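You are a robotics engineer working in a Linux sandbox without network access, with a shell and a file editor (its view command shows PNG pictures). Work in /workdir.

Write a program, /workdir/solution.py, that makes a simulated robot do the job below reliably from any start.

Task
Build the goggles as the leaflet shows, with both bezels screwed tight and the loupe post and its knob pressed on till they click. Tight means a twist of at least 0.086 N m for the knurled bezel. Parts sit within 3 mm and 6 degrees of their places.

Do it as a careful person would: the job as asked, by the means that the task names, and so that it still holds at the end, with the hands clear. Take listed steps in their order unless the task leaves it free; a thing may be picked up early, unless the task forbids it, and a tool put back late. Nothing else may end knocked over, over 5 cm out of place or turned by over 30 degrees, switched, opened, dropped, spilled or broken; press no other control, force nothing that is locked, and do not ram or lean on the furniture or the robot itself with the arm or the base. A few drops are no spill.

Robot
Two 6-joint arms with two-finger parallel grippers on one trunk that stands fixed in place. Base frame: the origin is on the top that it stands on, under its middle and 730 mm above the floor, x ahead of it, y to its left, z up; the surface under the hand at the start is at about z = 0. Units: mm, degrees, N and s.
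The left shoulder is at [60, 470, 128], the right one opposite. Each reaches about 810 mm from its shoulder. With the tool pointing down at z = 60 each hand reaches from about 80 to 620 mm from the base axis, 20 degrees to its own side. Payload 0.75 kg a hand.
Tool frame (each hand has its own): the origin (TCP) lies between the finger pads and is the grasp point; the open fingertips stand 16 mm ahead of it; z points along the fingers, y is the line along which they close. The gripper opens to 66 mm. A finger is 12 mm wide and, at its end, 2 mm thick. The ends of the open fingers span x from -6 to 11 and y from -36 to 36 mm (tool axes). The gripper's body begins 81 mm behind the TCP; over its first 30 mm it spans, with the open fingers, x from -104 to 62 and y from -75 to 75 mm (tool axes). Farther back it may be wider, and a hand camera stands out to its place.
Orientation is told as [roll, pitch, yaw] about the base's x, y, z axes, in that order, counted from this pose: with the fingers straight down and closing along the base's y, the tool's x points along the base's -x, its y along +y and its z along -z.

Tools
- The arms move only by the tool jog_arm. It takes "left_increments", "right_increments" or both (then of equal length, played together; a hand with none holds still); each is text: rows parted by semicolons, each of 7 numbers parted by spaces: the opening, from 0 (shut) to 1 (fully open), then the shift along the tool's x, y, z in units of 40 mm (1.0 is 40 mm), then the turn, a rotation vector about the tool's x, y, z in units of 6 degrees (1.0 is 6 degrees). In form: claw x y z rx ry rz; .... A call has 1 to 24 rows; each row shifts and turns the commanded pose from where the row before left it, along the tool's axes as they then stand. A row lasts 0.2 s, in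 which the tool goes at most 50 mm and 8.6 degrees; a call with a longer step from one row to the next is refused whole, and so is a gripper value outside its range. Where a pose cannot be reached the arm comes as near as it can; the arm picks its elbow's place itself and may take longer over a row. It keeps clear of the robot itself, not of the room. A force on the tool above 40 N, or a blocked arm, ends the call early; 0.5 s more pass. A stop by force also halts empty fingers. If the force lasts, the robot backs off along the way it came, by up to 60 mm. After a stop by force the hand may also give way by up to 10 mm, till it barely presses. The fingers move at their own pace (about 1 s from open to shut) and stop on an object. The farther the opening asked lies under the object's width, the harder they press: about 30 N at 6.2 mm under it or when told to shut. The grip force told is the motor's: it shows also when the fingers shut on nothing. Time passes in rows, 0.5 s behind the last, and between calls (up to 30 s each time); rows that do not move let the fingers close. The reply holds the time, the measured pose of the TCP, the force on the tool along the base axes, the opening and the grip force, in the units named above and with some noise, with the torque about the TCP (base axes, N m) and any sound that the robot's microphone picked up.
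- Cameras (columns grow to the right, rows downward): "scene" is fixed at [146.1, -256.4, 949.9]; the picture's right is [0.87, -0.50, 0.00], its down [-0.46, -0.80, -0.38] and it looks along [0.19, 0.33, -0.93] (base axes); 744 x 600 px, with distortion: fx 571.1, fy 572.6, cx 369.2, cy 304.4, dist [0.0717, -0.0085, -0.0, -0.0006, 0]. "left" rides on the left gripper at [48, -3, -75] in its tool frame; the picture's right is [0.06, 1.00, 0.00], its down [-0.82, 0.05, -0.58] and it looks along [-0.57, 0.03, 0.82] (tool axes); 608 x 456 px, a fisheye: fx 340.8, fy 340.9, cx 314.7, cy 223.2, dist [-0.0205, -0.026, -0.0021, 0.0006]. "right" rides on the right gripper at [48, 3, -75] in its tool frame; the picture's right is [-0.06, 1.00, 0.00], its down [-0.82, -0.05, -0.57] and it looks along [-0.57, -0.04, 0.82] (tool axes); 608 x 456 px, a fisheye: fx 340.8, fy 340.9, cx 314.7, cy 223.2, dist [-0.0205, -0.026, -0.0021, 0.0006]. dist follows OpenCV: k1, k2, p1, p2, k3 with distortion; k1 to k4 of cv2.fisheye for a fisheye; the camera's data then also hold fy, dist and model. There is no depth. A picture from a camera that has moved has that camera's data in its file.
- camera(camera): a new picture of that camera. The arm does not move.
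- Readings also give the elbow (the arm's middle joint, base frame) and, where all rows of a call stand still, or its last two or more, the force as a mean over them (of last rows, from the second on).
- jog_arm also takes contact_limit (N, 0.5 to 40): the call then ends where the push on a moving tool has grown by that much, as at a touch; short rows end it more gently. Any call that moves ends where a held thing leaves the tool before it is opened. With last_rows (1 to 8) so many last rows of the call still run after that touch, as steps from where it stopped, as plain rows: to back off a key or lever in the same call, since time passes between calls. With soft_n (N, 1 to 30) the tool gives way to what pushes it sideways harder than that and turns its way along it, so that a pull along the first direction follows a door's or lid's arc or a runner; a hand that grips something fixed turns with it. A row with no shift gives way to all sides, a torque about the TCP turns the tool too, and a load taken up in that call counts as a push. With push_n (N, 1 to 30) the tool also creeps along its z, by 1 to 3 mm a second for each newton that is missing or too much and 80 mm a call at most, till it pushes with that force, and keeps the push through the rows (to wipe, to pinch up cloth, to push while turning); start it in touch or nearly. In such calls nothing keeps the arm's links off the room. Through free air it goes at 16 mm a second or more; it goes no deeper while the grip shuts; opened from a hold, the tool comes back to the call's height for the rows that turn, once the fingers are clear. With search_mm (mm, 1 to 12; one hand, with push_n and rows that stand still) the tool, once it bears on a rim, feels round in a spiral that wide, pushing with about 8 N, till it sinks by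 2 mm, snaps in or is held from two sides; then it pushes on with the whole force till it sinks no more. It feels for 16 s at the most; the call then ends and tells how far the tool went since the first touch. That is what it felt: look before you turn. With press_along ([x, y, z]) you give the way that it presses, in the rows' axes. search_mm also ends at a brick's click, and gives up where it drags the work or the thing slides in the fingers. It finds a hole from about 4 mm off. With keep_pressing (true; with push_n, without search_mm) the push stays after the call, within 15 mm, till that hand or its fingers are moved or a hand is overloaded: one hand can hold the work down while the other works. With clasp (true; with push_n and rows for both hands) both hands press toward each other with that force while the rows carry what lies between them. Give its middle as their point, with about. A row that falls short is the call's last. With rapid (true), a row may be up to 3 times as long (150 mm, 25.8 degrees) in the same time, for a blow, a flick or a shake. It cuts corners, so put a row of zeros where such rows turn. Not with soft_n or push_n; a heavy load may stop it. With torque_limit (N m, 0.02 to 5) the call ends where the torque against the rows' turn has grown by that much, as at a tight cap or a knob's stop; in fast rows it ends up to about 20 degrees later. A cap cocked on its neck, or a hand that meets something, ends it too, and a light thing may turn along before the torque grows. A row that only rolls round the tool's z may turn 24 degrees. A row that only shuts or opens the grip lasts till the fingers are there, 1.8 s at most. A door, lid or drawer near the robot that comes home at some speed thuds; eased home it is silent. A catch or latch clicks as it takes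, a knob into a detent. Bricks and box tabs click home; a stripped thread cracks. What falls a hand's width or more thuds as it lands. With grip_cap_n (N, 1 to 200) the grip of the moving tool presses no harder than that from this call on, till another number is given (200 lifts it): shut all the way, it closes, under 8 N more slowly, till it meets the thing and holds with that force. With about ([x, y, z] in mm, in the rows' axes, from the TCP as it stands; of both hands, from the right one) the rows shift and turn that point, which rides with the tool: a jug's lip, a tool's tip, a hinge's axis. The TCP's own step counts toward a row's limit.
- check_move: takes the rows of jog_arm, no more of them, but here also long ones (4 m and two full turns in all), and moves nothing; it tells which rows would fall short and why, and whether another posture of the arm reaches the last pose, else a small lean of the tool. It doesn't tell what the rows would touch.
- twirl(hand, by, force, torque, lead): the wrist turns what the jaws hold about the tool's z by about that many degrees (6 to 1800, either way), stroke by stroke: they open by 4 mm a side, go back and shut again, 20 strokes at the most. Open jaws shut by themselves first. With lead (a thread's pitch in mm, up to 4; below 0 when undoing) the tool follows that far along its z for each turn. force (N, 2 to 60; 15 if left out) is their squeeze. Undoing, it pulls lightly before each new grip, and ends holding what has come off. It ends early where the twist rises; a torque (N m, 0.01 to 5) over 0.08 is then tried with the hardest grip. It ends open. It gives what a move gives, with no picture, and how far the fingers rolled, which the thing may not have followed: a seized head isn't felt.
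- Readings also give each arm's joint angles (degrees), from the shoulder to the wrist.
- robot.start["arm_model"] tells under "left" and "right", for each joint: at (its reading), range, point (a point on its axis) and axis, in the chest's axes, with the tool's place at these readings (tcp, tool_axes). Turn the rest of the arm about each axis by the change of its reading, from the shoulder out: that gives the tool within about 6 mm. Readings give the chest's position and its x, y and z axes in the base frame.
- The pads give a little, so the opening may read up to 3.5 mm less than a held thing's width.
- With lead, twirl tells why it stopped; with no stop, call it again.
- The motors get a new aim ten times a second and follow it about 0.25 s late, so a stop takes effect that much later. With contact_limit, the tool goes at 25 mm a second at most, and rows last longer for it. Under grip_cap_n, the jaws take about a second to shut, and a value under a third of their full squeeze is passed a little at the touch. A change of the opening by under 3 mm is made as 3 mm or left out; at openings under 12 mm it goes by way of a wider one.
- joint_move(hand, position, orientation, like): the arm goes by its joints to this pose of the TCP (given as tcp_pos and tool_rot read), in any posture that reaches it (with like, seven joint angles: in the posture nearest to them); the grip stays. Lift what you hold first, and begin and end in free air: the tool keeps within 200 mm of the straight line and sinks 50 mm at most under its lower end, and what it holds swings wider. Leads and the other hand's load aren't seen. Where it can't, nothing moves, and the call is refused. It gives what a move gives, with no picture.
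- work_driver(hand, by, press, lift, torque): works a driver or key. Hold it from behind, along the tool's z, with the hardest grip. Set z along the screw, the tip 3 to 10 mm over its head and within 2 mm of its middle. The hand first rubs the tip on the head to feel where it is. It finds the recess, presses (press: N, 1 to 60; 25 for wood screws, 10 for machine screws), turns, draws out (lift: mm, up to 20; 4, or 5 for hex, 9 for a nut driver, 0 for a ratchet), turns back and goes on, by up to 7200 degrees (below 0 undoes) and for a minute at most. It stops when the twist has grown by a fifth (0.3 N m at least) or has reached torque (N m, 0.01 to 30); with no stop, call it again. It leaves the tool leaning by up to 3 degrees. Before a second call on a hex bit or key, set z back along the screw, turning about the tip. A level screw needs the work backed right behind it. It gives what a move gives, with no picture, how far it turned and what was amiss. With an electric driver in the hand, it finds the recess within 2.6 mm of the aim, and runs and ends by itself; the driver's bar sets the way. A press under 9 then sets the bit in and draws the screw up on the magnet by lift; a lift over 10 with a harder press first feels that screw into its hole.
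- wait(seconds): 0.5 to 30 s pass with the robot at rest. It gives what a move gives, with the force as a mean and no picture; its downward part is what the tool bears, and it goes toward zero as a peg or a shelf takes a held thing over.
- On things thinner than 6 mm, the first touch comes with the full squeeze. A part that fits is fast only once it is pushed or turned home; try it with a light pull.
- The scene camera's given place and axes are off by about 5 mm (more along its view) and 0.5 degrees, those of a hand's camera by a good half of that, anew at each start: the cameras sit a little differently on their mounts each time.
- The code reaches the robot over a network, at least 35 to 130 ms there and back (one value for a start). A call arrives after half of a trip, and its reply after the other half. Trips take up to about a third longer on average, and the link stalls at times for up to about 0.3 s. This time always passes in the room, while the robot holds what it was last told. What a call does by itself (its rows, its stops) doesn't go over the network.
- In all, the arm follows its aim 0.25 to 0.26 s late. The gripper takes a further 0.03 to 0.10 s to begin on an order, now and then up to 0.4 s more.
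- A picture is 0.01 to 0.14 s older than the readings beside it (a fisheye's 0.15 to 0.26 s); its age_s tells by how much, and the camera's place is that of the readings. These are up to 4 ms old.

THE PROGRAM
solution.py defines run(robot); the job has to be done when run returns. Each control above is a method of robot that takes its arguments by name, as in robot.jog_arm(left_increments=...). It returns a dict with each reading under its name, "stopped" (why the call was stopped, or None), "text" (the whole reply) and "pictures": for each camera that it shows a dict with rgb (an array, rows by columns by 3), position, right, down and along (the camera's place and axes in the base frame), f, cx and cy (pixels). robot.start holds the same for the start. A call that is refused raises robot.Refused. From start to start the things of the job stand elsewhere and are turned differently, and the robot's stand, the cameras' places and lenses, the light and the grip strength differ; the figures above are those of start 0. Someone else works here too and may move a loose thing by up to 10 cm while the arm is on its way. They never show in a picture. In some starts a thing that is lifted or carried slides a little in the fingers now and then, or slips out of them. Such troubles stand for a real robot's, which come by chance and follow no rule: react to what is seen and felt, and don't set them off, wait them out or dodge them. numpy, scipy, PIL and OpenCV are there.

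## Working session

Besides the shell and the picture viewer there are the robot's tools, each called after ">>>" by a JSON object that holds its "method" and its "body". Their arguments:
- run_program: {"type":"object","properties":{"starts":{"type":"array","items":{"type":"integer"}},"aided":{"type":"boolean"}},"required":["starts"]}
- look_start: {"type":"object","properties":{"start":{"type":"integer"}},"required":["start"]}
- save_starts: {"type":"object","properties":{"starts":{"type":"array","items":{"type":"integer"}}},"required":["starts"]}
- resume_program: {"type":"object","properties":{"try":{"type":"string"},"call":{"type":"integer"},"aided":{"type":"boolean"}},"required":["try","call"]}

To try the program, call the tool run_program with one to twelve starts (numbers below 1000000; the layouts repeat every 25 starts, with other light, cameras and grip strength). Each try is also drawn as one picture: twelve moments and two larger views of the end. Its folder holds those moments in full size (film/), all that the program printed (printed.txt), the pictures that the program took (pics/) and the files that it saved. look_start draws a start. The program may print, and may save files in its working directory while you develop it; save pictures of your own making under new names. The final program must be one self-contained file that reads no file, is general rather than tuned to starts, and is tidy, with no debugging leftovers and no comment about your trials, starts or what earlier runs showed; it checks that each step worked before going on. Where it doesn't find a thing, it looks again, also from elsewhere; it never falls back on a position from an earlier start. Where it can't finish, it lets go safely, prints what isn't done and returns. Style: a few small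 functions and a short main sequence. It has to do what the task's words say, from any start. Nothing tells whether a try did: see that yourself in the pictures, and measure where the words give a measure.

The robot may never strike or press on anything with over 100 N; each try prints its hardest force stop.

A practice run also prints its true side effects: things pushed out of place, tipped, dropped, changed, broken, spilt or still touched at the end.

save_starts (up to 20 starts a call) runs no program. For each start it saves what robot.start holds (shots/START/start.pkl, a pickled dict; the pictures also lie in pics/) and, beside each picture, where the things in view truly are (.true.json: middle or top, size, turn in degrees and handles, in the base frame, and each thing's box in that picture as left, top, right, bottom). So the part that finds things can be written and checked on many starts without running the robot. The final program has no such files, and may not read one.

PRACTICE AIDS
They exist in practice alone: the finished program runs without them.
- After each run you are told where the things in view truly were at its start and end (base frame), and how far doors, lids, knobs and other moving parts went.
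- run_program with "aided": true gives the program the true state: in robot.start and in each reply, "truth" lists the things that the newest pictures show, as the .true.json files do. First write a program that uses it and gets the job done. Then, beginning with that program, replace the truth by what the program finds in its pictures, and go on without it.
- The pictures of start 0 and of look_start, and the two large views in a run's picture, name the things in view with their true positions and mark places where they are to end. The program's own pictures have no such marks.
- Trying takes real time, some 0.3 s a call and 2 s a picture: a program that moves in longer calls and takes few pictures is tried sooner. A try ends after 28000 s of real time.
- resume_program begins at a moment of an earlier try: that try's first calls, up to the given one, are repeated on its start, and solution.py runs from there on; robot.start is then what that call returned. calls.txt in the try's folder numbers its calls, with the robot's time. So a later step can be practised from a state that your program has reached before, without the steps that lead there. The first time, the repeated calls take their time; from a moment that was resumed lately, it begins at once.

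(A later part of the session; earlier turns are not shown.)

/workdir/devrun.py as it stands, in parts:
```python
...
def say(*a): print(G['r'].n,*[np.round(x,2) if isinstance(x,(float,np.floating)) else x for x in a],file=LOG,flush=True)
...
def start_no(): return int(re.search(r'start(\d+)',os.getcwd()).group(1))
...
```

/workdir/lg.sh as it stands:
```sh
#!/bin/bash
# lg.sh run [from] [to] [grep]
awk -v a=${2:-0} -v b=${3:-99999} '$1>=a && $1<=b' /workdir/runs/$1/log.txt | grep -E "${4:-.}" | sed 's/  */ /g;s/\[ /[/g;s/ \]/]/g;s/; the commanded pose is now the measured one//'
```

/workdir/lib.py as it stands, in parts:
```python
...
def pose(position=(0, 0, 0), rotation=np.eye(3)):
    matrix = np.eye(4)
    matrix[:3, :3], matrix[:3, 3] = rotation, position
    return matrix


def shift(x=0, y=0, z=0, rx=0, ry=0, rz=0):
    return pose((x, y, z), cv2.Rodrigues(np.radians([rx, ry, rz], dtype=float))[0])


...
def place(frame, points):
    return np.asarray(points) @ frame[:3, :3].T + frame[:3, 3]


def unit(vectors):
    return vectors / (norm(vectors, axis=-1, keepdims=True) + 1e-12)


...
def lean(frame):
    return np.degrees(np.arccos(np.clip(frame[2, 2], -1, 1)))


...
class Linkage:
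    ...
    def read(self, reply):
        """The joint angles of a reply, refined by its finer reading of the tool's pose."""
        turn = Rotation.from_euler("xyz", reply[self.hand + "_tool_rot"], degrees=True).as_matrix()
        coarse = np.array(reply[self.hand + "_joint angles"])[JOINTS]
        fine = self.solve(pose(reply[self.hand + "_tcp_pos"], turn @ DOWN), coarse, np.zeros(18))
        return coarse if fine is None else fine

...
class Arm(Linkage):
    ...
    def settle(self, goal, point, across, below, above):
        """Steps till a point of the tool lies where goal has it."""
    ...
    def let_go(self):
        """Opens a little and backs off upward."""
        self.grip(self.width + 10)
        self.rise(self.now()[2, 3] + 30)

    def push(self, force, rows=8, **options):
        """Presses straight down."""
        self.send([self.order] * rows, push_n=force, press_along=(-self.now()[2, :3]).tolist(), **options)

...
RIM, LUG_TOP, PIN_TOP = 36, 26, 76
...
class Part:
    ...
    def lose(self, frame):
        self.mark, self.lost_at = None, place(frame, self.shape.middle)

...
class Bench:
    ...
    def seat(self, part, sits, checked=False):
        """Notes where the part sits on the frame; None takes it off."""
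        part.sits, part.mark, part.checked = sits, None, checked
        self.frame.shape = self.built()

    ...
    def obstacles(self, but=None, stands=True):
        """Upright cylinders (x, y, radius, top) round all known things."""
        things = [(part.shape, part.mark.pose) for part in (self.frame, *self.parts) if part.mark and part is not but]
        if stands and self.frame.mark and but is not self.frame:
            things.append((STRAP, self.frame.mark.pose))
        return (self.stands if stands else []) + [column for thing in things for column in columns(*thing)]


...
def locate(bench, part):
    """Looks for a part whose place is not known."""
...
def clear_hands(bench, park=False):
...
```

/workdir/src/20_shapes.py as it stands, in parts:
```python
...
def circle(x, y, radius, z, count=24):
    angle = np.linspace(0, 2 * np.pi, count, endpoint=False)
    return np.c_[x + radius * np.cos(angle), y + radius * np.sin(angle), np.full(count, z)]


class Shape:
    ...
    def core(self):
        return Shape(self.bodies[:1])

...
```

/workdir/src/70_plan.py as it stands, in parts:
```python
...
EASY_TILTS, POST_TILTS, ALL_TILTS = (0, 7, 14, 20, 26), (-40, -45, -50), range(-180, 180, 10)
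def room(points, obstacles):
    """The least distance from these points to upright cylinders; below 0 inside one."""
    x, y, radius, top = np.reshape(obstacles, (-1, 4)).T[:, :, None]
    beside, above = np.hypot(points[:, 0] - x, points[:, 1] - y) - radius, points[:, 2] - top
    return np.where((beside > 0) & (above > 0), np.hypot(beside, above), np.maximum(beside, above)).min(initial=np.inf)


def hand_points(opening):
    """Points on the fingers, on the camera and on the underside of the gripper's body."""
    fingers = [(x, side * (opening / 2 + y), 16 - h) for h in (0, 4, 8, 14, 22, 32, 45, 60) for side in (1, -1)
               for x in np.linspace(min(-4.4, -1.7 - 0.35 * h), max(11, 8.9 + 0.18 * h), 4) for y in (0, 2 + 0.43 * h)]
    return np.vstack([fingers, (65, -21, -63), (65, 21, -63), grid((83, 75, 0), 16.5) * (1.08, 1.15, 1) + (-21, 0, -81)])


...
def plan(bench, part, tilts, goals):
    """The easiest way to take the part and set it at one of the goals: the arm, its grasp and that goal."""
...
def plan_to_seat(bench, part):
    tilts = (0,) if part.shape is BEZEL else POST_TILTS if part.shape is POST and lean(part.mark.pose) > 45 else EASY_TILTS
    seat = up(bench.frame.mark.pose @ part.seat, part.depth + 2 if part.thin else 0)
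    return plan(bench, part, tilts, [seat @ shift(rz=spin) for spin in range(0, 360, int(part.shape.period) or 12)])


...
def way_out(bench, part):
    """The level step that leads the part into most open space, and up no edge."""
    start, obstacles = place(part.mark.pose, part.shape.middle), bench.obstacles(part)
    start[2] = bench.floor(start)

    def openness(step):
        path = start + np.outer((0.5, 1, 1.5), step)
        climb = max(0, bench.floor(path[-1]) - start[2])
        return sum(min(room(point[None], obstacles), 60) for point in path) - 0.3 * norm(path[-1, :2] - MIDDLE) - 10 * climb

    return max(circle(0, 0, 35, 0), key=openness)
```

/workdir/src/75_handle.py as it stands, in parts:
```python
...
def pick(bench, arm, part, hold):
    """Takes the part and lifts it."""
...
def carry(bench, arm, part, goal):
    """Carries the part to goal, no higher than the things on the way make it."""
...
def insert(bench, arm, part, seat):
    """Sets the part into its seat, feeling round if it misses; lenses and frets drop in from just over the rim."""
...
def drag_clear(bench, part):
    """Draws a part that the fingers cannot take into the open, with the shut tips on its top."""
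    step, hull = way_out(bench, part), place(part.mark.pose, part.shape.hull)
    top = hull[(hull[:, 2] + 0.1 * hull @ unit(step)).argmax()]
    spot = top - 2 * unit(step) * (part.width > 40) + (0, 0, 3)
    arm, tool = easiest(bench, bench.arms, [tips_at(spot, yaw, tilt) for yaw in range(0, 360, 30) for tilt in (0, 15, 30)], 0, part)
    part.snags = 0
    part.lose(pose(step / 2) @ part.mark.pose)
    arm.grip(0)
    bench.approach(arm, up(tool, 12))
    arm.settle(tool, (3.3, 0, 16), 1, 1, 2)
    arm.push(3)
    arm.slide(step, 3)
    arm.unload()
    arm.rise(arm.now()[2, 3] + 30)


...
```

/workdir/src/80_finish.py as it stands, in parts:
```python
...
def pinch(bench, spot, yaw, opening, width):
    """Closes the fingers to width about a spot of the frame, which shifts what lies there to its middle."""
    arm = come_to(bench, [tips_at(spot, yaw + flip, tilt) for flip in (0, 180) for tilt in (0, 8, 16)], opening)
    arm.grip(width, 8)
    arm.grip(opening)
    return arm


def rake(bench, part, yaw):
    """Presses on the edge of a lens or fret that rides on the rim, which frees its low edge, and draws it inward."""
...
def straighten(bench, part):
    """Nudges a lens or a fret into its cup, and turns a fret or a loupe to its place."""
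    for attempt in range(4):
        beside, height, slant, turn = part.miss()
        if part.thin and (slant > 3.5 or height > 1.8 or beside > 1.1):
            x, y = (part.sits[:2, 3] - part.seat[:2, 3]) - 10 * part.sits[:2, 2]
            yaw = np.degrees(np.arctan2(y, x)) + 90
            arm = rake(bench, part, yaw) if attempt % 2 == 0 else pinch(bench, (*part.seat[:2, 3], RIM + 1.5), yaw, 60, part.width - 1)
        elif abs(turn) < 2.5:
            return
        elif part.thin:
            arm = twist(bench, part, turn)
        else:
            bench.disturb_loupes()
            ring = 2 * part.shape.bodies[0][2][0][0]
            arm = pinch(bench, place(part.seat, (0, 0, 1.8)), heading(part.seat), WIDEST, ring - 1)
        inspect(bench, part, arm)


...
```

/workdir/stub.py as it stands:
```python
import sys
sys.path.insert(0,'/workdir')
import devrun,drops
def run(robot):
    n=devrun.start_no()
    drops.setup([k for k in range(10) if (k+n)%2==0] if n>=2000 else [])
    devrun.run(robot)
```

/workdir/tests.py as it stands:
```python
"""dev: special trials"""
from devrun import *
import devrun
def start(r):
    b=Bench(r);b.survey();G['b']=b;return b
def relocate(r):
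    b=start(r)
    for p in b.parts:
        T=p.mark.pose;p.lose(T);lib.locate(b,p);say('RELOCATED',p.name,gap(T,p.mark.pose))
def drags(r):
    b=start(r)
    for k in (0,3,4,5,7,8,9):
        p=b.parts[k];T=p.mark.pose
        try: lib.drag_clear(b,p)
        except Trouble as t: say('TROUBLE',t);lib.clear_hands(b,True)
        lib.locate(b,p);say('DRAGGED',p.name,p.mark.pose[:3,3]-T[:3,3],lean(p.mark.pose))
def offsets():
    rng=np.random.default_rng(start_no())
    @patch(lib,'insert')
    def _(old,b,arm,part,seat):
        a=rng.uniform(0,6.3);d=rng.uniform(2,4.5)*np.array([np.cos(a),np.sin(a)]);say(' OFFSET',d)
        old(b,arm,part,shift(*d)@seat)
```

```bash
cd /workdir; for s in 3 4 5 6; do echo; ./lg.sh 041_start300$s 0 9999 'OFFSET|INSPECT|RAKE|PINCH|TWIST|push|TROUB|!' | sed 's/np.float64//g;s/thru [0-9.]* //' | cut -c1-110; done
```

```text
74 OFFSET [3.9 1.61]
95 INSPECT green lens 0.59 [3. 4.87 14.58 0.] [2.85 0.91 4.87 7.32 -12.61]
95 RAKE 113.63
116 push 3 went [2.39 -3.56 -5.69] F 12.3
117 push 3 went [-3.39 -2.12 -0.28] F 5.6
125 INSPECT green lens 0.8 [0.27 0.39 1.28 0.] [-0.27 -0.05 0.39 -1.28 -0.02]
143 OFFSET [-3.3 -1.73]
160 INSPECT orange lens 0.59 [1.99 7.51 1.43 0.] [-1.77 -0.91 7.51 0.25 1.41]
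160 RAKE -67.03
175 push 3 went [-0.04 -0.72 -6.8] F 7.7
176 push 3 went [-3.09 -1.72 -0.18] F 3.8
184 INSPECT orange lens 0.78 [0.17 0.58 1.03 0.] [-0.05 0.16 0.58 0.35 0.97]
204 OFFSET [2.12 3.15]
224 INSPECT cog fret 0.79 [3.6 1.77 4.09 0.27] [2.17 2.88 1.77 3.34 -2.35]
224 RAKE 143.36
243 push 3 went [2.17 -2.95 -3.2] F 9.9
244 push 3 went [0.82 0.21 -1.91] F 4.9
252 INSPECT cog fret 0.72 [0.36 1.25 2.66 1.93] [-0.28 0.23 1.25 2.66 0.12]
271 OFFSET [-2.86 -1.79]
293 INSPECT cross fret 0.77 [3.5 2.53 3.12 -0.51] [-3.1 -1.61 2.53 -0.54 3.08]
293 RAKE -65.02
306 push 3 went [0.52 -0.11 -2.6] F 2.3
307 push 3 went [-0.2 0.49 -2.] F -0.3
315 INSPECT cross fret 0.75 [0.48 0.76 2. -0.23] [-0.03 0.48 0.76 1.69 -1.45]

69 OFFSET [2.72 -3.56]
86 INSPECT green lens 0.67 [2.79 2.51 6.01 0.] [1.74 -2.18 2.51 -3.87 -4.6]
86 RAKE 41.85
105 push 3 went [2.85 -3.59 -8.27] F 2.6
106 push 3 went [0.31 -0.6 -0.29] F 6.0
114 INSPECT green lens 0.77 [2.97 3.05 10.84 0.] [2.03 -2.16 3.05 -8.52 -6.69]
114 PINCH ((0.0), (78.0), 37.5) 41.2 60 46.6
139 INSPECT green lens 0.76 [2.82 3.39 9.71 0.] [1.96 -2.04 3.39 -6.78 -6.96]
139 RAKE 44.61
167 push 3 went [-0.16 -0.01 -6.91] F 9.9
168 push 3 went [-0.29 -0.5 -2.3] F 7.2
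176 INSPECT green lens 0.87 [0.07 0.07 0.74 0.] [-0.01 -0.07 0.07 -0.69 -0.28]
194 OFFSET [-3.42 0.7]
210 INSPECT orange lens 0.59 [2.89 6.58 6.46 0.] [-2.57 1.32 6.58 1.42 6.3]
210 RAKE 247.05
225 push 3 went [-0.2 -0.18 -7.27] F 5.6
226 push 3 went [-0.4 1.18 -2.2] F 1.9
234 INSPECT orange lens 0.83 [0.4 -0.46 0.45 0.] [0.39 0.05 -0.46 0.43 -0.14]
261 OFFSET [-0.11 2.42]
277 INSPECT cog fret 0.74 [1.98 0.9 2.96 0.] [-0.32 1.96 0.9 2.85 -1.39]
277 RAKE 189.43
289 push 3 went [0.32 -0.2 -2.5] F 3.6
290 push 3 went [0.32 0.19 -2.7] F 6.6
298 INSPECT cog fret 0.74 [0.05 1.65 2.24 0.25] [-0.04 0.03 1.65 2.22 0.27]
323 OFFSET [1.78 -1.69]
339 INSPECT cross fret 0.8 [2.35 2.25 2.5 0.32] [1.3 -1.96 2.25 -1.94 -1.58]
339 RAKE 34.55
359 push 3 went [-0.2 0.47 -2.98] F 2.8
360 push 3 went [0.9 1.38 -2.48] F 8.0
368 INSPECT cross fret 0.72 [0.38 -0.14 1.27 0.02] [0.15 0.35 -0.14 0.87 -0.93]

70 OFFSET [3.62 2.5]
95 INSPECT green lens 0.49 [3.04 4.45 13.31 0.] [2.37 1.9 4.45 9.02 -9.78]
95 RAKE 130.52
107 push 3 went [1.16 -1.19 -7.32] F 10.2
108 push 3 went [-0.99 -0.31 -1.99] F 6.0
116 INSPECT green lens 0.82 [0.31 -0.03 2.64 0.] [0.16 -0.26 -0.03 -2.62 -0.29]
135 OFFSET [-3. 2.32]
151 INSPECT orange lens 0.64 [2.64 5.54 5.2 0.] [-2.05 1.68 5.54 0.41 5.18]
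151 RAKE 239.84
164 push 3 went [0.24 1.02 -6.28] F 5.2
165 push 3 went [-1.16 2.35 -2.35] F 4.7
173 INSPECT orange lens 0.84 [0.21 -0.16 0.68 0.] [0.2 -0.06 -0.16 0.42 -0.53]
190 OFFSET [1.84 -3.65]
206 INSPECT cog fret 0.68 [4.32 1.41 3.26 0.04] [0.79 -4.24 1.41 -3.26 -0.12]
206 RAKE 9.61
225 push 3 went [1.59 -2.96 -3.67] F 5.9
226 push 3 went [0.43 -1.1 0.38] F 4.5
234 TROUBLE lib.Trouble: it is not on its seat
271 OFFSET [1.45 -2.71]
296 INSPECT cog fret 0.79 [1.84 2.15 2.91 0.63] [0.71 -1.7 2.15 -2.67 -1.14]
296 RAKE 22.78
324 push 3 went [-0.15 -0.47 -3.35] F 7.7
325 push 3 went [-0.63 0.58 -1.95] F 4.2
333 INSPECT cog fret 0.82 [0.13 0.31 0.61 0.87] [0.05 -0.12 0.31 0.55 0.27]
351 OFFSET [3.57 -1.95]
381 INSPECT cross fret 0.78 [3.73 1.91 3.68 0.56] [3.02 -2.18 1.91 -2.23 -2.93]
381 RAKE 54.05
401 push 3 went [1.15 2.14 -3.49] F 5.7
402 push 3 went [1.62 -1.2 -0.41] F 7.1
410 INSPECT cross fret 0.73 [2.77 1.8 2.24 0.74] [2.24 -1.64 1.8 -1.66 -1.5]
410 PINCH ((0.0), (0.0), 37.5) 52.27 60 46.4
449 INSPECT cross fret 0.76 [0.35 -0.15 0.78 -0.05] [-0.01 0.35 -0.15 0.8 0.31]

68 OFFSET [2.68 0.58]
87 INSPECT green lens 0.5 [2.98 -0.01 6.22 0.] [2.42 1.74 -0.01 3.85 -4.88]
87 RAKE 126.35
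100 push 3 went [0.23 -0.41 -7.37] F 11.6
101 push 3 went [-3.25 -2.6 -0.18] F 5.0
109 INSPECT green lens 0.83 [0.25 -0.16 1.09 0.] [-0.24 -0.07 -0.16 -1.02 0.39]
130 OFFSET [-1.45 -2.47]
145 INSPECT orange lens 0.69 [1.89 7.78 2.4 0.] [-1.58 -1.03 7.78 -1.17 2.1]
145 RAKE -57.72
168 push 3 went [0.39 -0.66 -7.04] F 10.7
169 push 3 went [-3.52 -2.13 -0.03] F 6.1
177 INSPECT orange lens 0.81 [0.51 -0.59 2.81 0.] [0.38 0.33 -0.59 -1.87 2.1]
196 OFFSET [2.47 1.8]
215 INSPECT cog fret 0.78 [1.28 0.84 2.18 -0.47] [0.96 0.84 0.84 0.3 -2.31]
215 RAKE 131.61
227 push 3 went [1.11 -0.76 -4.58] F 5.8
228 push 3 went [-0.07 -0. -2.1] F 6.1
236 INSPECT cog fret 0.79 [0.27 0.59 0.4 -0.2] [0.06 -0.26 0.59 -0.07 -0.4]
253 OFFSET [-3.54 -1.7]
277 INSPECT cross fret 0.69 [3.76 0.95 0.49 1.06] [-3.34 -1.73 0.95 -0.49 0.05]
277 RAKE -61.52
287 push 3 went [0.24 -0.24 -4.08] F 1.3
288 push 3 went [-1.82 -1. -0.31] F 3.6
296 INSPECT cross fret 0.8 [2.27 1.75 3.17 -0.5] [-2.24 -0.38 1.75 2.13 2.8]
296 PINCH ((0.0), (0.0), 37.5) -80.88 60 46.4
329 INSPECT cross fret 0.8 [0.33 0.66 1.24 -0.53] [0.24 0.22 0.66 1.22 0.64]
```

```bash
cd /workdir; python - <<'E'
def sub(f,a,b):
    s=open(f).read(); assert s.count(a)==1,(f,a,s.count(a)); open(f,'w').write(s.replace(a,b))
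sub('src/75_handle.py','''    step, hull = way_out(bench, part), place(part.mark.pose, part.shape.hull)
    top = hull[(hull[:, 2] + 0.1 * hull @ unit(step)).argmax()]
    spot = top - 2 * unit(step) * (part.width > 40) + (0, 0, 3)
''','''    step, core = way_out(bench, part), part.shape.core()
    spot = place(part.mark.pose, core.middle) + 5 * unit(step) * (part.width > 40)
    spot[2] = place(part.mark.pose, core.hull)[:, 2].max() + 3
''')
sub('src/75_handle.py','''    arm.settle(tool, (3.3, 0, 16), 1, 1, 2)
    arm.push(3)
''','''    arm.settle(tool, (3.3, 0, 16), 1, 1, 3)
    arm.push(3, 12)
''')
sub('src/75_handle.py','with the shut tips on its top','with the shut tips on or in its middle')
sub('src/70_plan.py','circle(0, 0, 35, 0)','circle(0, 0, 45, 0)')
sub('src/70_plan.py','(0.5, 1, 1.5)','(0.4, 0.8, 1.2)')
sub('src/80_finish.py','''            yaw = np.degrees(np.arctan2(y, x)) + 90
            arm = rake(bench, part, yaw) if attempt % 2 == 0 else pinch(bench, (*part.seat[:2, 3], RIM + 1.5), yaw, 60, part.width - 1)
''','''            yaw = np.degrees(np.arctan2(y, x)) + 90
            if attempt % 2 == bool(part.shape.period):
                arm = rake(bench, part, yaw)
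            else:
                arm = pinch(bench, (*part.seat[:2, 3], RIM + 1.5), yaw, 60, part.width - 1)
''')
E
cat >> tests.py <<'E'
def wedge(items):
    def main(r):
        b=start(r)
        for k,(x,y),stay in items:
            p=b.parts[k];goal=b.frame.mark.pose@shift(x,y,38)
            try:
                arm,hold,goal=lib.plan(b,p,EASY_TILTS,[goal@shift(rz=a)@pose(-p.shape.core().middle*(1,1,0)) for a in range(0,360,12)])
                lib.pick(b,arm,p,hold);lib.carry(b,arm,p,goal);arm.let_go();p.lose(goal)
                lib.locate(b,p);T=p.mark.pose
                w=lib.plan_to_seat(b,p);say('WEDGED',p.name,place(inv(b.frame.mark.pose)@T,p.shape.core().middle),lean(T),w and room(place(T@w[1],hand_points(p.opening)),b.obstacles(p)))
                for _ in range(2):
                    T=p.mark.pose;lib.drag_clear(b,p);lib.locate(b,p);say('DRAGGED',p.name,place(p.mark.pose,p.shape.core().middle)-place(T,p.shape.core().middle),lean(p.mark.pose))
            except Trouble as t: say('TROUBLE',t);lib.clear_hands(b,True)
    return main
E
cat > solution.py <<'E'
import sys
sys.path.insert(0,'/workdir')
import devrun,tests
def run(robot):
    n=devrun.start_no()
    devrun.run(robot,main=tests.wedge({3010:[(0,(-42,39),0),(2,(42,45),0),(9,(-20,39),0)],3011:[(3,(-42,39),0),(1,(5,165),0),(4,(52,45),0)],3012:[(5,(-50,39),0),(2,(-5,-90),0),(8,(45,50),0)]}[n]))
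E
./build.sh
```

```text
(no output)
```

>>> {"method": "run_program", "body": {"starts": [3010,3011,3012], "aided": true}}

```text
start 3010: the program ran to its end; ended at 860 s after 489 calls; force stops 0; side effects: none; picture: runs/042_start3010/film.png
truly, at the start (base frame, mm): goggle frame middle [325.0, 50.0, 27.0], turned -90.0 degrees; green lens middle [350.0, -165.0, 21.0], turned -90.0 degrees; orange lens middle [415.0, 220.0, 21.0], turned -90.0 degrees; copper cog fret middle [415.0, -110.0, 21.0], turned -90.0 degrees; silver cross fret middle [350.0, 265.0, 21.0], turned -90.0 degrees; large loupe middle [436.0, 65.0, 15.0], turned -70.0 degrees; small loupe middle [332.0, 356.0, 15.0], turned -105.0 degrees; knurled bezel middle [242.0, 266.0, 15.0], turned 136.0 degrees; knurled bezel middle [482.0, -198.0, 15.0], turned -99.0 degrees; loupe post middle [440.0, -35.0, 40.0], turned -90.0 degrees; copper knob middle [495.0, -40.0, 17.0], turned 54.0 degrees; beige project board middle [370.0, 50.0, 10.0], turned -90.0 degrees; goggles leaflet middle [640.0, 50.0, 133.0], turned -90.0 degrees
truly, at the end (base frame, mm): goggle frame middle [325.0, 50.0, 27.0], turned -90.0 degrees; green lens middle [230.0, 21.0, 11.0], turned -52.0 degrees; orange lens middle [415.0, 220.0, 21.0], turned -90.0 degrees; copper cog fret middle [394.0, 12.0, 11.0], turned -41.0 degrees; silver cross fret middle [350.0, 265.0, 21.0], turned -90.0 degrees; large loupe middle [436.0, 65.0, 15.0], turned -70.0 degrees; small loupe middle [332.0, 356.0, 15.0], turned -105.0 degrees; knurled bezel middle [242.0, 266.0, 15.0], turned 136.0 degrees; knurled bezel middle [482.0, -198.0, 15.0], turned -99.0 degrees; loupe post middle [440.0,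 -35.0, 40.0], turned -90.0 degrees; copper knob middle [267.0, 75.0, 17.0], turned 69.0 degrees; beige project board middle [370.0, 50.0, 10.0], turned -90.0 degrees; goggles leaflet middle [640.0, 50.0, 133.0], turned -90.0 degrees

start 3011: the program ran to its end; ended at 551 s after 318 calls; force stops 0; side effects: none; picture: runs/042_start3011/film.png
truly, at the start (base frame, mm): goggle frame middle [325.0, 50.0, 27.0], turned -90.0 degrees; green lens middle [350.0, -165.0, 21.0], turned -90.0 degrees; orange lens middle [415.0, 220.0, 21.0], turned -90.0 degrees; copper cog fret middle [415.0, -110.0, 21.0], turned -90.0 degrees; silver cross fret middle [350.0, 265.0, 21.0], turned -90.0 degrees; large loupe middle [467.0, 26.0, 15.0], turned -102.0 degrees; small loupe middle [492.0, 270.0, 15.0], turned 112.0 degrees; knurled bezel middle [231.0, 268.0, 15.0], turned -137.0 degrees; knurled bezel middle [270.0, -225.0, 15.0], turned -7.0 degrees; loupe post middle [440.0, -35.0, 40.0], turned -90.0 degrees; copper knob middle [481.0, -169.0, 17.0], turned 155.0 degrees; beige project board middle [370.0, 50.0, 10.0], turned -90.0 degrees; goggles leaflet middle [646.0, 34.0, 133.0], turned -90.0 degrees
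truly, at the end (base frame, mm): goggle frame middle [324.0, 49.0, 27.0], turned -91.0 degrees; green lens middle [350.0, -165.0, 21.0], turned -90.0 degrees; orange lens middle [344.0, 166.0, 14.0], turned -108.0 degrees; copper cog fret middle [415.0, -110.0, 21.0], turned -90.0 degrees; silver cross fret middle [237.0, 31.0, 11.0], turned -142.0 degrees; large loupe middle [468.0, 26.0, 15.0], turned -102.0 degrees; small loupe middle [492.0, 270.0, 15.0], turned 112.0 degrees; knurled bezel middle [404.0, 84.0, 15.0], turned -139.0 degrees; knurled bezel middle [270.0, -225.0, 15.0], turned -7.0 degrees; loupe post middle [440.0, -35.0, 40.0], turned -90.0 degrees; copper knob middle [481.0, -169.0, 17.0], turned 155.0 degrees; beige project board middle [370.0, 50.0, 10.0], turned -90.0 degrees; goggles leaflet middle [646.0, 34.0, 133.0], turned -90.0 degrees

start 3012: the program ran to its end; ended at 852 s after 468 calls; force stops 0; side effects: none; picture: runs/042_start3012/film.png
truly, at the start (base frame, mm): goggle frame middle [325.0, 50.0, 27.0], turned -90.0 degrees; green lens middle [350.0, -165.0, 21.0], turned -90.0 degrees; orange lens middle [415.0, 220.0, 21.0], turned -90.0 degrees; copper cog fret middle [415.0, -110.0, 21.0], turned -90.0 degrees; silver cross fret middle [350.0, 265.0, 21.0], turned -90.0 degrees; large loupe middle [436.0, 65.0, 15.0], turned -70.0 degrees; small loupe middle [467.0, 164.0, 15.0], turned -173.0 degrees; knurled bezel middle [275.0, 225.0, 15.0], turned -90.0 degrees; knurled bezel middle [255.0, -215.0, 15.0], turned -172.0 degrees; loupe post middle [440.0, -35.0, 40.0], turned -90.0 degrees; copper knob middle [509.0, -134.0, 17.0], turned 72.0 degrees; beige project board middle [370.0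, 50.0, 10.0], turned -90.0 degrees; goggles leaflet middle [640.0, 38.0, 133.0], turned -90.0 degrees
truly, at the end (base frame, mm): goggle frame middle [325.0, 50.0, 27.0], turned -90.0 degrees; green lens middle [350.0, -165.0, 21.0], turned -90.0 degrees; orange lens middle [415.0, 220.0, 21.0], turned -90.0 degrees; copper cog fret middle [312.0, -74.0, 14.0], turned -76.0 degrees; silver cross fret middle [350.0, 265.0, 21.0], turned -90.0 degrees; large loupe middle [436.0, 65.0, 15.0], turned -70.0 degrees; small loupe middle [364.0, 49.0, 12.0], turned 178.0 degrees; knurled bezel middle [275.0, 225.0, 15.0], turned -90.0 degrees; knurled bezel middle [237.0, 39.0, 15.0], turned -138.0 degrees; loupe post middle [440.0, -35.0, 40.0], turned -90.0 degrees; copper knob middle [509.0, -134.0, 17.0], turned 72.0 degrees; beige project board middle [370.0, 50.0, 10.0], turned -90.0 degrees; goggles leaflet middle [640.0, 38.0, 133.0], turned -90.0 degrees
```

```bash
cd /workdir; for s in 0 1 2; do echo; ./lg.sh 042_start301$s 0 9999 'WEDG|DRAG|study|TROUB|slide|push|!|found'| cut -c1-130; done
```

```text
88 study [287.3 55.19 49.17] -> 0.75 [286.94 56.93 11.1] 1.53 57s
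88 found [286.92 56.85 11.42] 0.12 loose [([283.0, 52.0, 11.0], 0)]
88 WEDGED green lens [-42.25 40.67 2.63] 0.12 4.48
88 DRAG green lens [-45. 0. 0.]
96 push 3 went [0.16 -0.53 -5.59] F 3.5
97 slide [-45. 0. 0.] went [-36.76 2.02 0.03] F 4.4
113 study [264.42 56.85 11.42] -> 0.76 [250.33 58.78 11.96] 2.1 34s
113 found [251.14 58.8 11.29] 0.14 loose [([247.0, 54.0, 11.0], 0)]
113 DRAGGED green lens [-35.78 1.95 -0.12] 0.14
113 DRAG green lens [-22.5 -38.97 0.]
121 push 3 went [-0.47 -0.81 -5.4] F 2.0
122 slide [-22.5 -38.97 0.] went [-17.52 -35.53 -0.12] F 5.7
138 study [239.89 39.32 11.29] -> 0.76 [235.22 26.11 10.77] 2.08 36s
138 found [235.1 26.07 11.19] 0.14 loose [([230.0, 21.0, 11.0], 0)]
138 DRAGGED green lens [-16.04 -32.73 -0.1] 0.14
177 study [371.24 62.06 48.49] -> 0.81 [371.94 62.49 11.1] 0.49 53s
177 found [372.08 62.77 11.] 0.03 loose [([368.0, 57.0, 11.0], 0)]
177 WEDGED cog fret [42.9 46.18 2.32] 0.03 5.39
177 DRAG cog fret [31.82 -31.82 0.]
195 push 3 went [1.46 -1.76 -5.06] F 2.0
196 slide [31.82 -31.82 0.] went [28.3 -33.78 -0.27] F 4.0
212 study [387.99 46.86 11.] -> 0.82 [390. 42.08 10.68] 0.27 42s
212 found [389.98 42.44 10.95] 0.03 loose [([385.0, 36.0, 11.0], 0)]
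212 DRAGGED cog fret [17.9 -20.33 -0.05] 0.03
212 DRAG cog fret [11.65 -43.47 0.]
226 push 3 went [1.32 -1.96 -1.76] F 4.3
227 slide [11.65 -43.47 0.] went [15.43 -40.94 0.05] F 3.3
242 study [395.81 20.71 10.95] -> 0.82 [398.82 17.7 10.7] 0.71 42s
242 found [399.18 17.81 10.94] 0.02 loose [([394.0, 12.0, 11.0], 0)]
242 DRAGGED cog fret [9.19 -24.63 -0.01] 0.02
285 study [309.33 54.95 55.1] -> 0.51 [308.07 56.39 17.29] 1.25 52s
349 study [308.06 56.46 16.48] -> 0.49 [307.11 53.21 8.29] 68.14 57s
364 study [246 18 15] -> 0.28 [208.78 45.8 12.53] 118.69 71s
378 study [398 18 15] -> 0.43 [387.54 9.3 5.76] 77.88 69s
393 study [306 58 15] -> 0.51 [308.23 56.29 17.75] 2.21 70s
407 study [118 318 15] -> 0.17 [120.54 351.37 10.74] 103.08 58s
422 study [329.62 16.06 45.] -> 0.46 [308.56 56.06 16.51] 1.72 67s
437 study [328.94 94.06 45.] -> 0.51 [308.25 56.78 16.84] 1.1 77s
437 found [308.13 56.33 17.41] 0.03 loose [([304.0, 51.0, 17.0], 0)]
437 WEDGED knob [-21.29 40.26 8.73] 0.03 -4.57
437 DRAG knob [-38.97 22.5 0.]
446 push 3 went [0.09 0.32 -5.99] F 2.3
447 slide [-38.97 22.5 0.] went [-39.16 24.18 -7.27] F -0.2
463 study [288.65 67.58 17.41] -> 0.63 [276.18 73.5 14.62] 92.49 45s
463 found [277.85 73.29 16.39] 93.56 loose [([274.0, 68.0, 17.0], 88)]
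463 DRAGGED knob [-30.29 16.96 -1.02] 93.56
463 DRAG knob [-31.82 31.82 0.]
472 push 3 went [-1.34 -1.03 -4.62] F 2.3
473 slide [-31.82 31.82 0.] went [-30.84 34.12 -14.01] F -1.3
489 study [261.94 89.2 16.39] -> 0.66 [271.14 80.57 14.92] 150.66 42s
489 found [270.73 79.62 17.06] 150.25 loose [([267.0, 75.0, 17.0], 150)]
489 DRAGGED knob [-7.12 6.33 0.66] 150.25

88 study [284.06 52.95 48.61] -> 0.84 [283.5 51.77 11.35] 0.67 57s
88 found [282.93 52.02 10.98] 0.01 loose [([282.0, 49.0, 11.0], 0)]
88 WEDGED cross fret [-43.03 37.91 2.27] 0.01 4.76
88 DRAG cross fret [-45. 0. 0.]
97 push 3 went [-0.6 0.04 -6.22] F 2.0
98 slide [-45. 0. 0.] went [-35.73 0.95 -2.84] F 3.2
114 study [260.43 52.02 10.98] -> 0.84 [254.96 55.17 10.61] 0.66 35s
114 found [254.79 55.68 10.86] 0.02 loose [([254.0, 53.0, 11.0], 0)]
114 DRAGGED cross fret [-28.14 3.66 -0.12] 0.02
114 DRAG cross fret [-31.82 -31.82 0.]
123 push 3 went [0.09 -0.78 -5.28] F 2.8
124 slide [-31.82 -31.82 0.] went [-22.88 -25.18 -0.19] F 5.6
140 study [238.88 39.77 10.86] -> 0.82 [237.73 33.81 10.57] 0.74 37s
140 found [237.75 34.19 10.84] 0.03 loose [([236.0, 31.0, 11.0], 0)]
140 DRAGGED cross fret [-17.04 -21.49 -0.02] 0.03
177 study [330.31 179.47 48.74] -> 0.83 [329.3 177.8 14.53] 1.55 41s
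177 found [329.45 177.71 14.78] 0.58 loose [([329.0, 174.0, 15.0], 0)]
177 WEDGED orange lens [4.08 163.36 6.29] 0.58 8.17
177 DRAG orange lens [38.97 -22.5 0.]
186 push 3 went [-0.78 0.09 -4.8] F 1.6
187 slide [38.97 -22.5 0.] went [34.45 -21.55 -7.57] F -0.5
203 study [348.93 166.46 14.78] -> 0.81 [336.47 172.23 14.99] 1.32 41s
203 found [336.72 172.13 14.9] 0.52 loose [([336.0, 169.0, 15.0], 1)]
203 DRAGGED orange lens [7.27 -5.59 0.12] 0.52
203 DRAG orange lens [38.97 -22.5 0.]
213 push 3 went [0.31 -0.1 -4.1] F 2.7
214 slide [38.97 -22.5 0.] went [32.48 -20.42 -8.28] F 3.2
230 study [356.21 160.88 14.9] -> 0.8 [343.91 169.15 13.7] 7.09 40s
230 found [343.96 169.15 14.12] 6.62 loose [([344.0, 166.0, 14.0], 8)]
230 DRAGGED orange lens [7.23 -2.97 -0.79] 6.62
267 study [377.85 59.62 52.67] -> 0.73 [376.27 60.37 15.08] 0.07 86s
267 found [376.29 60.2 15.13] 0.01 loose [([375.0, 57.0, 15.0], 0), ([270.0, -225.0, 15.0], 0)]
267 WEDGED left bezel [50.41 45.65 6.49] 0.01 9.96
267 DRAG left bezel [31.82 31.82 0.]
275 push 3 went [0.33 -0.72 -16.23] F 8.9
276 slide [31.82 31.82 0.] went [15.34 16.33 -0.15] F 6.1
292 study [392.2 76.11 15.13] -> 0.75 [386.12 71.16 15.25] 0.27 66s
292 found [386.36 70.99 15.07] 0.02 loose [([385.0, 67.0, 15.0], 0), ([270.0, -225.0, 15.0], 0)]
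292 DRAGGED left bezel [10.07 10.79 -0.05] 0.02
292 DRAG left bezel [31.82 31.82 0.]
301 push 3 went [-0.35 -1.54 -17.6] F 9.9
302 slide [31.82 31.82 0.] went [23.9 23.61 0.21] F 1.2
318 study [402.27 86.9 15.07] -> 0.76 [404.56 88.2 15.12] 0.28 54s
318 found [404.61 88.08 15.11] 0.02 loose [([404.0, 84.0, 15.0], 0), ([270.0, -225.0, 15.0], 0)]
318 DRAGGED left bezel [18.25 17.09 0.03] 0.02

86 study [267.47 47.47 52.87] -> 0.73 [267.14 47.87 15.73] 0.49 85s
86 found [266.96 47.42 15.22] 0.03 loose [([275.0, 225.0, 15.0], 0), ([275.0, 50.0, 15.0], 0)]
86 WEDGED right bezel [-50.41 39.07 6.46] 0.03 8.13
86 DRAG right bezel [-45. 0. 0.]
95 push 3 went [0.19 -0.48 -17.28] F 13.5
96 slide [-45. 0. 0.] went [-24.92 5.42 -0.16] F 5.3
112 study [244.46 47.42 15.22] -> 0.75 [249.74 49.93 15.15] 0.35 45s
112 found [249.6 50.05 15.09] 0.02 loose [([275.0, 225.0, 15.0], 0), ([257.0, 53.0, 15.0], 0)]
112 DRAGGED right bezel [-17.36 2.63 -0.13] 0.02
112 DRAG right bezel [-38.97 -22.5 0.]
121 push 3 went [0.41 -0.09 -17.47] F 12.4
122 slide [-38.97 -22.5 0.] went [-29.18 -17.46 0.38] F 3.4
138 study [230.11 38.8 15.09] -> 0.77 [228.92 36.95 15.12] 0.24 46s
138 found [228.95 36.91 15.05] 0.01 loose [([275.0, 225.0, 15.0], 0), ([237.0, 39.0, 15.0], 0)]
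138 DRAGGED right bezel [-20.65 -13.14 -0.05] 0.01
176 study [311.12 -82.02 48.52] -> 0.81 [310.53 -82.46 14.51] 0.67 44s
176 found [310.41 -81.86 15.07] 0.24 loose [([319.0, -79.0, 15.0], 0)]
176 WEDGED cog fret [-5.76 -89.85 6.33] 0.24 6.45
176 DRAG cog fret [-38.97 22.5 0.]
186 push 3 went [0.49 0.41 -5.32] F 2.4
187 slide [-38.97 22.5 0.] went [-35.95 19.72 -3.52] F 2.7
203 study [290.93 -70.61 15.07] -> 0.79 [304.65 -77.83 14.17] 10.11 42s
203 found [304.05 -78.05 14.77] 9.55 loose [([313.0, -75.0, 15.0], 10)]
203 DRAGGED cog fret [-6.36 3.81 -0.31] 9.55
203 DRAG cog fret [-38.97 22.5 0.]
213 push 3 went [1.12 1.9 -8.1] F 6.1
214 slide [-38.97 22.5 0.] went [-26.98 16.25 -6.63] F 10.9
230 study [284.57 -66.8 14.77] -> 0.8 [304.36 -77.21 14.38] 9.66 44s
230 found [303.84 -77.23 14.85] 8.74 loose [([312.0, -74.0, 14.0], 9)]
230 DRAGGED cog fret [-0.21 0.82 0.08] 8.74
265 study [343.58 61.79 52.66] -> 0.57 [338.2 49.27 26.28] 88.35 47s
329 study [356.99 58.34 19.52] -> 0.57 [338.23 49.21 25.95] 88.57 61s
344 study [298 -94 15] -> 0.27 [302.25 -72.75 -6.3] 92.01 71s
358 study [502 -286 15] -> 0.32 [525.78 -349.51 3.99] 93.52 61s
373 study [358 58 15] -> 0.57 [338.26 49.63 26.66] 88.48 65s
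387 study [250 50 15] -> 0.26 [203.05 59.29 15.35] 52.09 60s
402 study [317.01 7.97 45.] -> 0.36 [328.18 37.24 30.48] 71.28 72s
417 study [317.75 85.96 45.] -> 0.45 [340.02 54.06 17.07] 103.76 75s
417 found [338.24 49.36 25.91] 88.62 loose [([345.0, 53.0, 26.0], 90)]
417 WEDGED small loupe [38.12 49.24 11.98] 88.62 None
417 DRAG small loupe [43.47 -11.65 0.]
426 push 3 went [1.73 -0.29 -4.22] F 3.9
427 slide [43.47 -11.65 0.] went [39.74 -11.67 -18.25] F -0.3
443 study [359.97 43.53 25.91] -> 0.61 [345.31 46.77 22.21] 146.94 49s
443 found [345.19 46.71 21.51] 153.28 loose [([353.0, 50.0, 22.0], 154)]
443 DRAGGED small loupe [8.25 -7.02 -4.25] 153.28
443 DRAG small loupe [43.47 -11.65 0.]
451 push 3 went [1.45 -0.96 -10.92] F 5.4
452 slide [43.47 -11.65 0.] went [37.83 -12.5 -9.54] F 1.6
468 study [366.92 40.89 21.51] -> 0.62 [355.95 46.1 10.53] 171.86 48s
468 found [356.95 45.75 11.99] 171.85 loose [([364.0, 49.0, 12.0], 172)]
468 DRAGGED small loupe [12.61 -4.95 -3.42] 171.85
```

```bash
cd /workdir; cp stub.py solution.py
```

```text
(no output)
```

>>> {"method": "run_program", "body": {"starts": [2006,2007,2008,2009,2010,2011], "aided": true}}

```text
start 2006: the program ran to its end; ended at 2906 s after 1738 calls; force stops 0; side effects: none; picture: runs/043_start2006/film.png
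truly, at the start (base frame, mm): goggle frame middle [325.0, 50.0, 27.0], turned -90.0 degrees; green lens middle [350.0, -165.0, 21.0], turned -90.0 degrees; orange lens middle [415.0, 220.0, 21.0], turned -90.0 degrees; copper cog fret middle [415.0, -110.0, 21.0], turned -90.0 degrees; silver cross fret middle [350.0, 265.0, 21.0], turned -90.0 degrees; large loupe middle [450.0, 106.0, 15.0], turned 13.0 degrees; small loupe middle [500.0, 216.0, 15.0], turned -95.0 degrees; knurled bezel middle [242.0, 258.0, 15.0], turned -27.0 degrees; knurled bezel middle [470.0, -191.0, 15.0], turned 73.0 degrees; loupe post middle [440.0, -35.0, 40.0], turned -90.0 degrees; copper knob middle [439.0, 156.0, 17.0], turned 99.0 degrees; beige project board middle [370.0, 50.0, 10.0], turned -90.0 degrees; goggles leaflet middle [641.0, 41.0, 133.0], turned -90.0 degrees
truly, at the end (base frame, mm): goggle frame middle [325.0, 51.0, 27.0], turned -90.0 degrees; green lens middle [324.0, 90.0, 41.0], turned 171.0 degrees; orange lens middle [325.0, 12.0, 41.0], turned -116.0 degrees; copper cog fret middle [325.0, 90.0, 44.0], turned -89.0 degrees; silver cross fret middle [325.0, 12.0, 44.0], turned -90.0 degrees; large loupe middle [333.0, -3.0, 56.0], turned -58.0 degrees; small loupe middle [419.0, 64.0, 12.0], turned -26.0 degrees; knurled bezel middle [325.0, 90.0, 43.0], turned -59.0 degrees; knurled bezel middle [325.0, 12.0, 43.0], turned 63.0 degrees; loupe post middle [347.0, -26.0, 54.0], turned -69.0 degrees; copper knob middle [439.0, 156.0, 17.0], turned 99.0 degrees
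green lens: dropped
green lens: it is not well between the fingers
green lens: it is not well between the fingers
cog fret: dropped
left bezel: dropped
left bezel: stopped in row 5 (left hand): the held thing left the tool; the commanded pose is now the measured one
right bezel: the right bezel is not where it was
loupe post: dropped
large loupe: stopped in row 5 (left hand): the held thing left the tool; the commanded pose is now the measured one
small loupe: dropped
the large loupe cannot be fitted
Not done: large loupe, small loupe, knob

start 2007: the program ran to its end; ended at 2255 s after 1551 calls; force stops 0; side effects: none; picture: runs/043_start2007/film.png
truly, at the start (base frame, mm): goggle frame middle [325.0, 50.0, 27.0], turned -90.0 degrees; green lens middle [350.0, -165.0, 21.0], turned -90.0 degrees; orange lens middle [415.0, 220.0, 21.0], turned -90.0 degrees; copper cog fret middle [415.0, -110.0, 21.0], turned -90.0 degrees; silver cross fret middle [350.0, 265.0, 21.0], turned -90.0 degrees; large loupe middle [447.0, 50.0, 15.0], turned 55.0 degrees; small loupe middle [494.0, 222.0, 15.0], turned 165.0 degrees; knurled bezel middle [100.0, 117.0, 6.0], turned -21.0 degrees; knurled bezel middle [242.0, -172.0, 15.0], turned 119.0 degrees; loupe post middle [440.0, -35.0, 40.0], turned -90.0 degrees; copper knob middle [505.0, 136.0, 17.0], turned -154.0 degrees; beige project board middle [370.0, 50.0, 10.0], turned -90.0 degrees; goggles leaflet middle [640.0, 50.0, 133.0], turned -90.0 degrees
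truly, at the end (base frame, mm): goggle frame middle [336.0, 54.0, 27.0], turned -90.0 degrees; green lens middle [336.0, 93.0, 41.0], turned -87.0 degrees; orange lens middle [336.0, 16.0, 41.0], turned -52.0 degrees; copper cog fret middle [336.0, 93.0, 44.0], turned -90.0 degrees; silver cross fret middle [335.0, 15.0, 44.0], turned -91.0 degrees; large loupe middle [344.0, 0.0, 56.0], turned -60.0 degrees; small loupe middle [374.0, -5.0, 68.0], turned -134.0 degrees; knurled bezel middle [336.0, 93.0, 43.0], turned 2.0 degrees; knurled bezel middle [336.0, 15.0, 43.0], turned 104.0 degrees; loupe post middle [358.0, -23.0, 54.0], turned -82.0 degrees; copper knob middle [357.0, -22.0, 84.0], turned 152.0 degrees
orange lens: dropped
cross fret: dropped
right bezel: dropped
large loupe: the large loupe is not where it was
knob: dropped
knob: it is not well between the fingers
knob: the right hand meets something
knob: it is not well between the fingers
knob: it is not well between the fingers
knob: it is not well between the fingers
knob: it is not well between the fingers
the large loupe cannot be fitted
Not done: large loupe, knob

start 2008: the program ran to its end; ended at 1787 s after 1163 calls; force stops 0; side effects: none; picture: runs/043_start2008/film.png
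truly, at the start (base frame, mm): goggle frame middle [325.0, 50.0, 27.0], turned -90.0 degrees; green lens middle [350.0, -165.0, 21.0], turned -90.0 degrees; orange lens middle [415.0, 220.0, 21.0], turned -90.0 degrees; copper cog fret middle [415.0, -110.0, 21.0], turned -90.0 degrees; silver cross fret middle [350.0, 265.0, 21.0], turned -90.0 degrees; large loupe middle [436.0, 65.0, 15.0], turned -70.0 degrees; small loupe middle [432.0, 298.0, 15.0], turned 101.0 degrees; knurled bezel middle [267.0, 247.0, 15.0], turned -119.0 degrees; knurled bezel middle [227.0, -105.0, 15.0], turned -173.0 degrees; loupe post middle [440.0, -35.0, 40.0], turned -90.0 degrees; copper knob middle [417.0, -177.0, 17.0], turned -172.0 degrees; beige project board middle [370.0, 50.0, 10.0], turned -90.0 degrees; goggles leaflet middle [643.0, 11.0, 133.0], turned -90.0 degrees
truly, at the end (base frame, mm): goggle frame middle [330.0, 49.0, 27.0], turned -90.0 degrees; green lens middle [330.0, 88.0, 41.0], turned -80.0 degrees; orange lens middle [330.0, 10.0, 41.0], turned -116.0 degrees; copper cog fret middle [330.0, 89.0, 44.0], turned -89.0 degrees; silver cross fret middle [330.0, 11.0, 44.0], turned -90.0 degrees; large loupe middle [339.0, -4.0, 56.0], turned -60.0 degrees; small loupe middle [369.0, -10.0, 69.0], turned -135.0 degrees; knurled bezel middle [330.0, 88.0, 43.0], turned 171.0 degrees; knurled bezel middle [330.0, 10.0, 43.0], turned 165.0 degrees; loupe post middle [352.0, -27.0, 54.0], turned -1.0 degrees; copper knob middle [352.0, -27.0, 83.0], turned -160.0 degrees
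truly, parts that move: light switch rocker turns from -7 (shut) to 7 (open) degrees: 7 at the start, 7 to 7 on the way, 7 at the end
green lens: dropped
cog fret: dropped
left bezel: dropped
loupe post: dropped
large loupe: the large loupe is not where it was
small loupe: dropped
The goggles are built.

start 2009: the program ran to its end; ended at 1561 s after 1066 calls; force stops 0; side effects: none; picture: runs/043_start2009/film.png
truly, at the start (base frame, mm): goggle frame middle [325.0, 50.0, 27.0], turned -90.0 degrees; green lens middle [350.0, -165.0, 21.0], turned -90.0 degrees; orange lens middle [415.0, 220.0, 21.0], turned -90.0 degrees; copper cog fret middle [415.0, -110.0, 21.0], turned -90.0 degrees; silver cross fret middle [350.0, 265.0, 21.0], turned -90.0 degrees; large loupe middle [449.0, 41.0, 15.0], turned 91.0 degrees; small loupe middle [504.0, 241.0, 15.0], turned -121.0 degrees; knurled bezel middle [275.0, 225.0, 15.0], turned -90.0 degrees; knurled bezel middle [262.0, -219.0, 15.0], turned -112.0 degrees; loupe post middle [440.0, -35.0, 40.0], turned -90.0 degrees; copper knob middle [518.0, -112.0, 17.0], turned 8.0 degrees; beige project board middle [370.0, 50.0, 10.0], turned -90.0 degrees; goggles leaflet middle [645.0, 59.0, 133.0], turned -91.0 degrees
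truly, at the end (base frame, mm): goggle frame middle [327.0, 52.0, 27.0], turned -89.0 degrees; green lens middle [326.0, 90.0, 41.0], turned -80.0 degrees; orange lens middle [328.0, 13.0, 41.0], turned -115.0 degrees; copper cog fret middle [326.0, 91.0, 44.0], turned -88.0 degrees; silver cross fret middle [328.0, 13.0, 44.0], turned -88.0 degrees; large loupe middle [336.0, -2.0, 56.0], turned -59.0 degrees; small loupe middle [367.0, -8.0, 69.0], turned -135.0 degrees; knurled bezel middle [326.0, 91.0, 43.0], turned -105.0 degrees; knurled bezel middle [327.0, 13.0, 43.0], turned -118.0 degrees; loupe post middle [350.0, -25.0, 54.0], turned -81.0 degrees; copper knob middle [350.0, -25.0, 83.0], turned -21.0 degrees
cross fret: dropped
left bezel: the frame cannot be held down
right bezel: dropped
large loupe: dropped
knob: dropped
The goggles are built.

start 2010: the program did not end by itself; ended at 1312 s after 876 calls; force stops 0; side effects: gg large is still touched; picture: runs/043_start2010/film.png
truly, at the start (base frame, mm): goggle frame middle [325.0, 50.0, 27.0], turned -90.0 degrees; green lens middle [350.0, -165.0, 21.0], turned -90.0 degrees; orange lens middle [415.0, 220.0, 21.0], turned -90.0 degrees; copper cog fret middle [415.0, -110.0, 21.0], turned -90.0 degrees; silver cross fret middle [350.0, 265.0, 21.0], turned -90.0 degrees; large loupe middle [436.0, 65.0, 15.0], turned -70.0 degrees; small loupe middle [332.0, 357.0, 15.0], turned -105.0 degrees; knurled bezel middle [242.0, 266.0, 15.0], turned 136.0 degrees; knurled bezel middle [482.0, -198.0, 15.0], turned -99.0 degrees; loupe post middle [440.0, -35.0, 40.0], turned -90.0 degrees; copper knob middle [495.0, -40.0, 17.0], turned 54.0 degrees; beige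 project board middle [370.0, 50.0, 10.0], turned -90.0 degrees; goggles leaflet middle [640.0, 50.0, 133.0], turned -90.0 degrees
truly, at the end (base frame, mm): goggle frame middle [325.0, 51.0, 27.0], turned -91.0 degrees; green lens middle [326.0, 90.0, 41.0], turned -89.0 degrees; orange lens middle [324.0, 13.0, 41.0], turned -117.0 degrees; copper cog fret middle [326.0, 90.0, 44.0], turned -92.0 degrees; silver cross fret middle [324.0, 13.0, 44.0], turned -91.0 degrees; large loupe middle [332.0, -3.0, 95.0], turned -61.0 degrees; small loupe middle [332.0, 357.0, 15.0], turned -105.0 degrees; knurled bezel middle [326.0, 90.0, 43.0], turned 111.0 degrees; knurled bezel middle [324.0, 12.0, 43.0], turned -80.0 degrees; loupe post middle [345.0, -26.0, 54.0], turned 42.0 degrees; copper knob middle [495.0, -40.0, 17.0], turned 54.0 degrees; beige project board middle [370.0, 50.0, 10.0], turned -90.0 degrees; goggles leaflet middle [640.0, 50.0, 133.0], turned -90.0 degrees
truly, parts that move: light switch rocker turns from -7 (shut) to 7 (open) degrees: 7 at the start, 7 to 7 on the way, 7 at the end
green lens: dropped
cog fret: dropped
left bezel: dropped
right bezel: stopped in row 4 (right hand): the held thing left the tool; the commanded pose is now the measured one
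loupe post: dropped

start 2011: the program ran to its end; ended at 2386 s after 1451 calls; force stops 0; side effects: none; picture: runs/043_start2011/film.png
truly, at the start (base frame, mm): goggle frame middle [325.0, 50.0, 27.0], turned -90.0 degrees; green lens middle [350.0, -165.0, 21.0], turned -90.0 degrees; orange lens middle [415.0, 220.0, 21.0], turned -90.0 degrees; copper cog fret middle [415.0, -110.0, 21.0], turned -90.0 degrees; silver cross fret middle [350.0, 265.0, 21.0], turned -90.0 degrees; large loupe middle [467.0, 26.0, 15.0], turned -102.0 degrees; small loupe middle [492.0, 270.0, 15.0], turned 112.0 degrees; knurled bezel middle [231.0, 268.0, 15.0], turned -137.0 degrees; knurled bezel middle [270.0, -225.0, 15.0], turned -7.0 degrees; loupe post middle [440.0, -35.0, 40.0], turned -90.0 degrees; copper knob middle [481.0, -169.0, 17.0], turned 155.0 degrees; beige project board middle [370.0, 50.0, 10.0], turned -90.0 degrees; goggles leaflet middle [646.0, 34.0, 133.0], turned -90.0 degrees
truly, at the end (base frame, mm): goggle frame middle [324.0, 50.0, 27.0], turned -89.0 degrees; green lens middle [323.0, 89.0, 41.0], turned -100.0 degrees; orange lens middle [324.0, 11.0, 41.0], turned -118.0 degrees; copper cog fret middle [324.0, 89.0, 44.0], turned -89.0 degrees; silver cross fret middle [325.0, 11.0, 44.0], turned -91.0 degrees; large loupe middle [410.0, 53.0, 22.0], turned -151.0 degrees; small loupe middle [492.0, 270.0, 15.0], turned 112.0 degrees; knurled bezel middle [323.0, 89.0, 43.0], turned -162.0 degrees; knurled bezel middle [325.0, 11.0, 43.0], turned -13.0 degrees; loupe post middle [348.0, -26.0, 54.0], turned -83.0 degrees; copper knob middle [481.0, -169.0, 17.0], turned 155.0 degrees; beige project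 board middle [370.0, 50.0, 10.0], turned -90.0 degrees
orange lens: dropped
cross fret: dropped
right bezel: dropped
large loupe: dropped
large loupe: the right hand meets something
large loupe: the left arm refused a move: it found no way there; nothing moved
large loupe: the left arm refused a move: it found no way there; nothing moved
large loupe: the left arm refused a move: it found no way there; nothing moved
large loupe: the left arm refused a move: it found no way there; nothing moved
large loupe: the left arm refused a move: it found no way there; nothing moved
the large loupe cannot be fitted
Not done: large loupe, small loupe, knob
```

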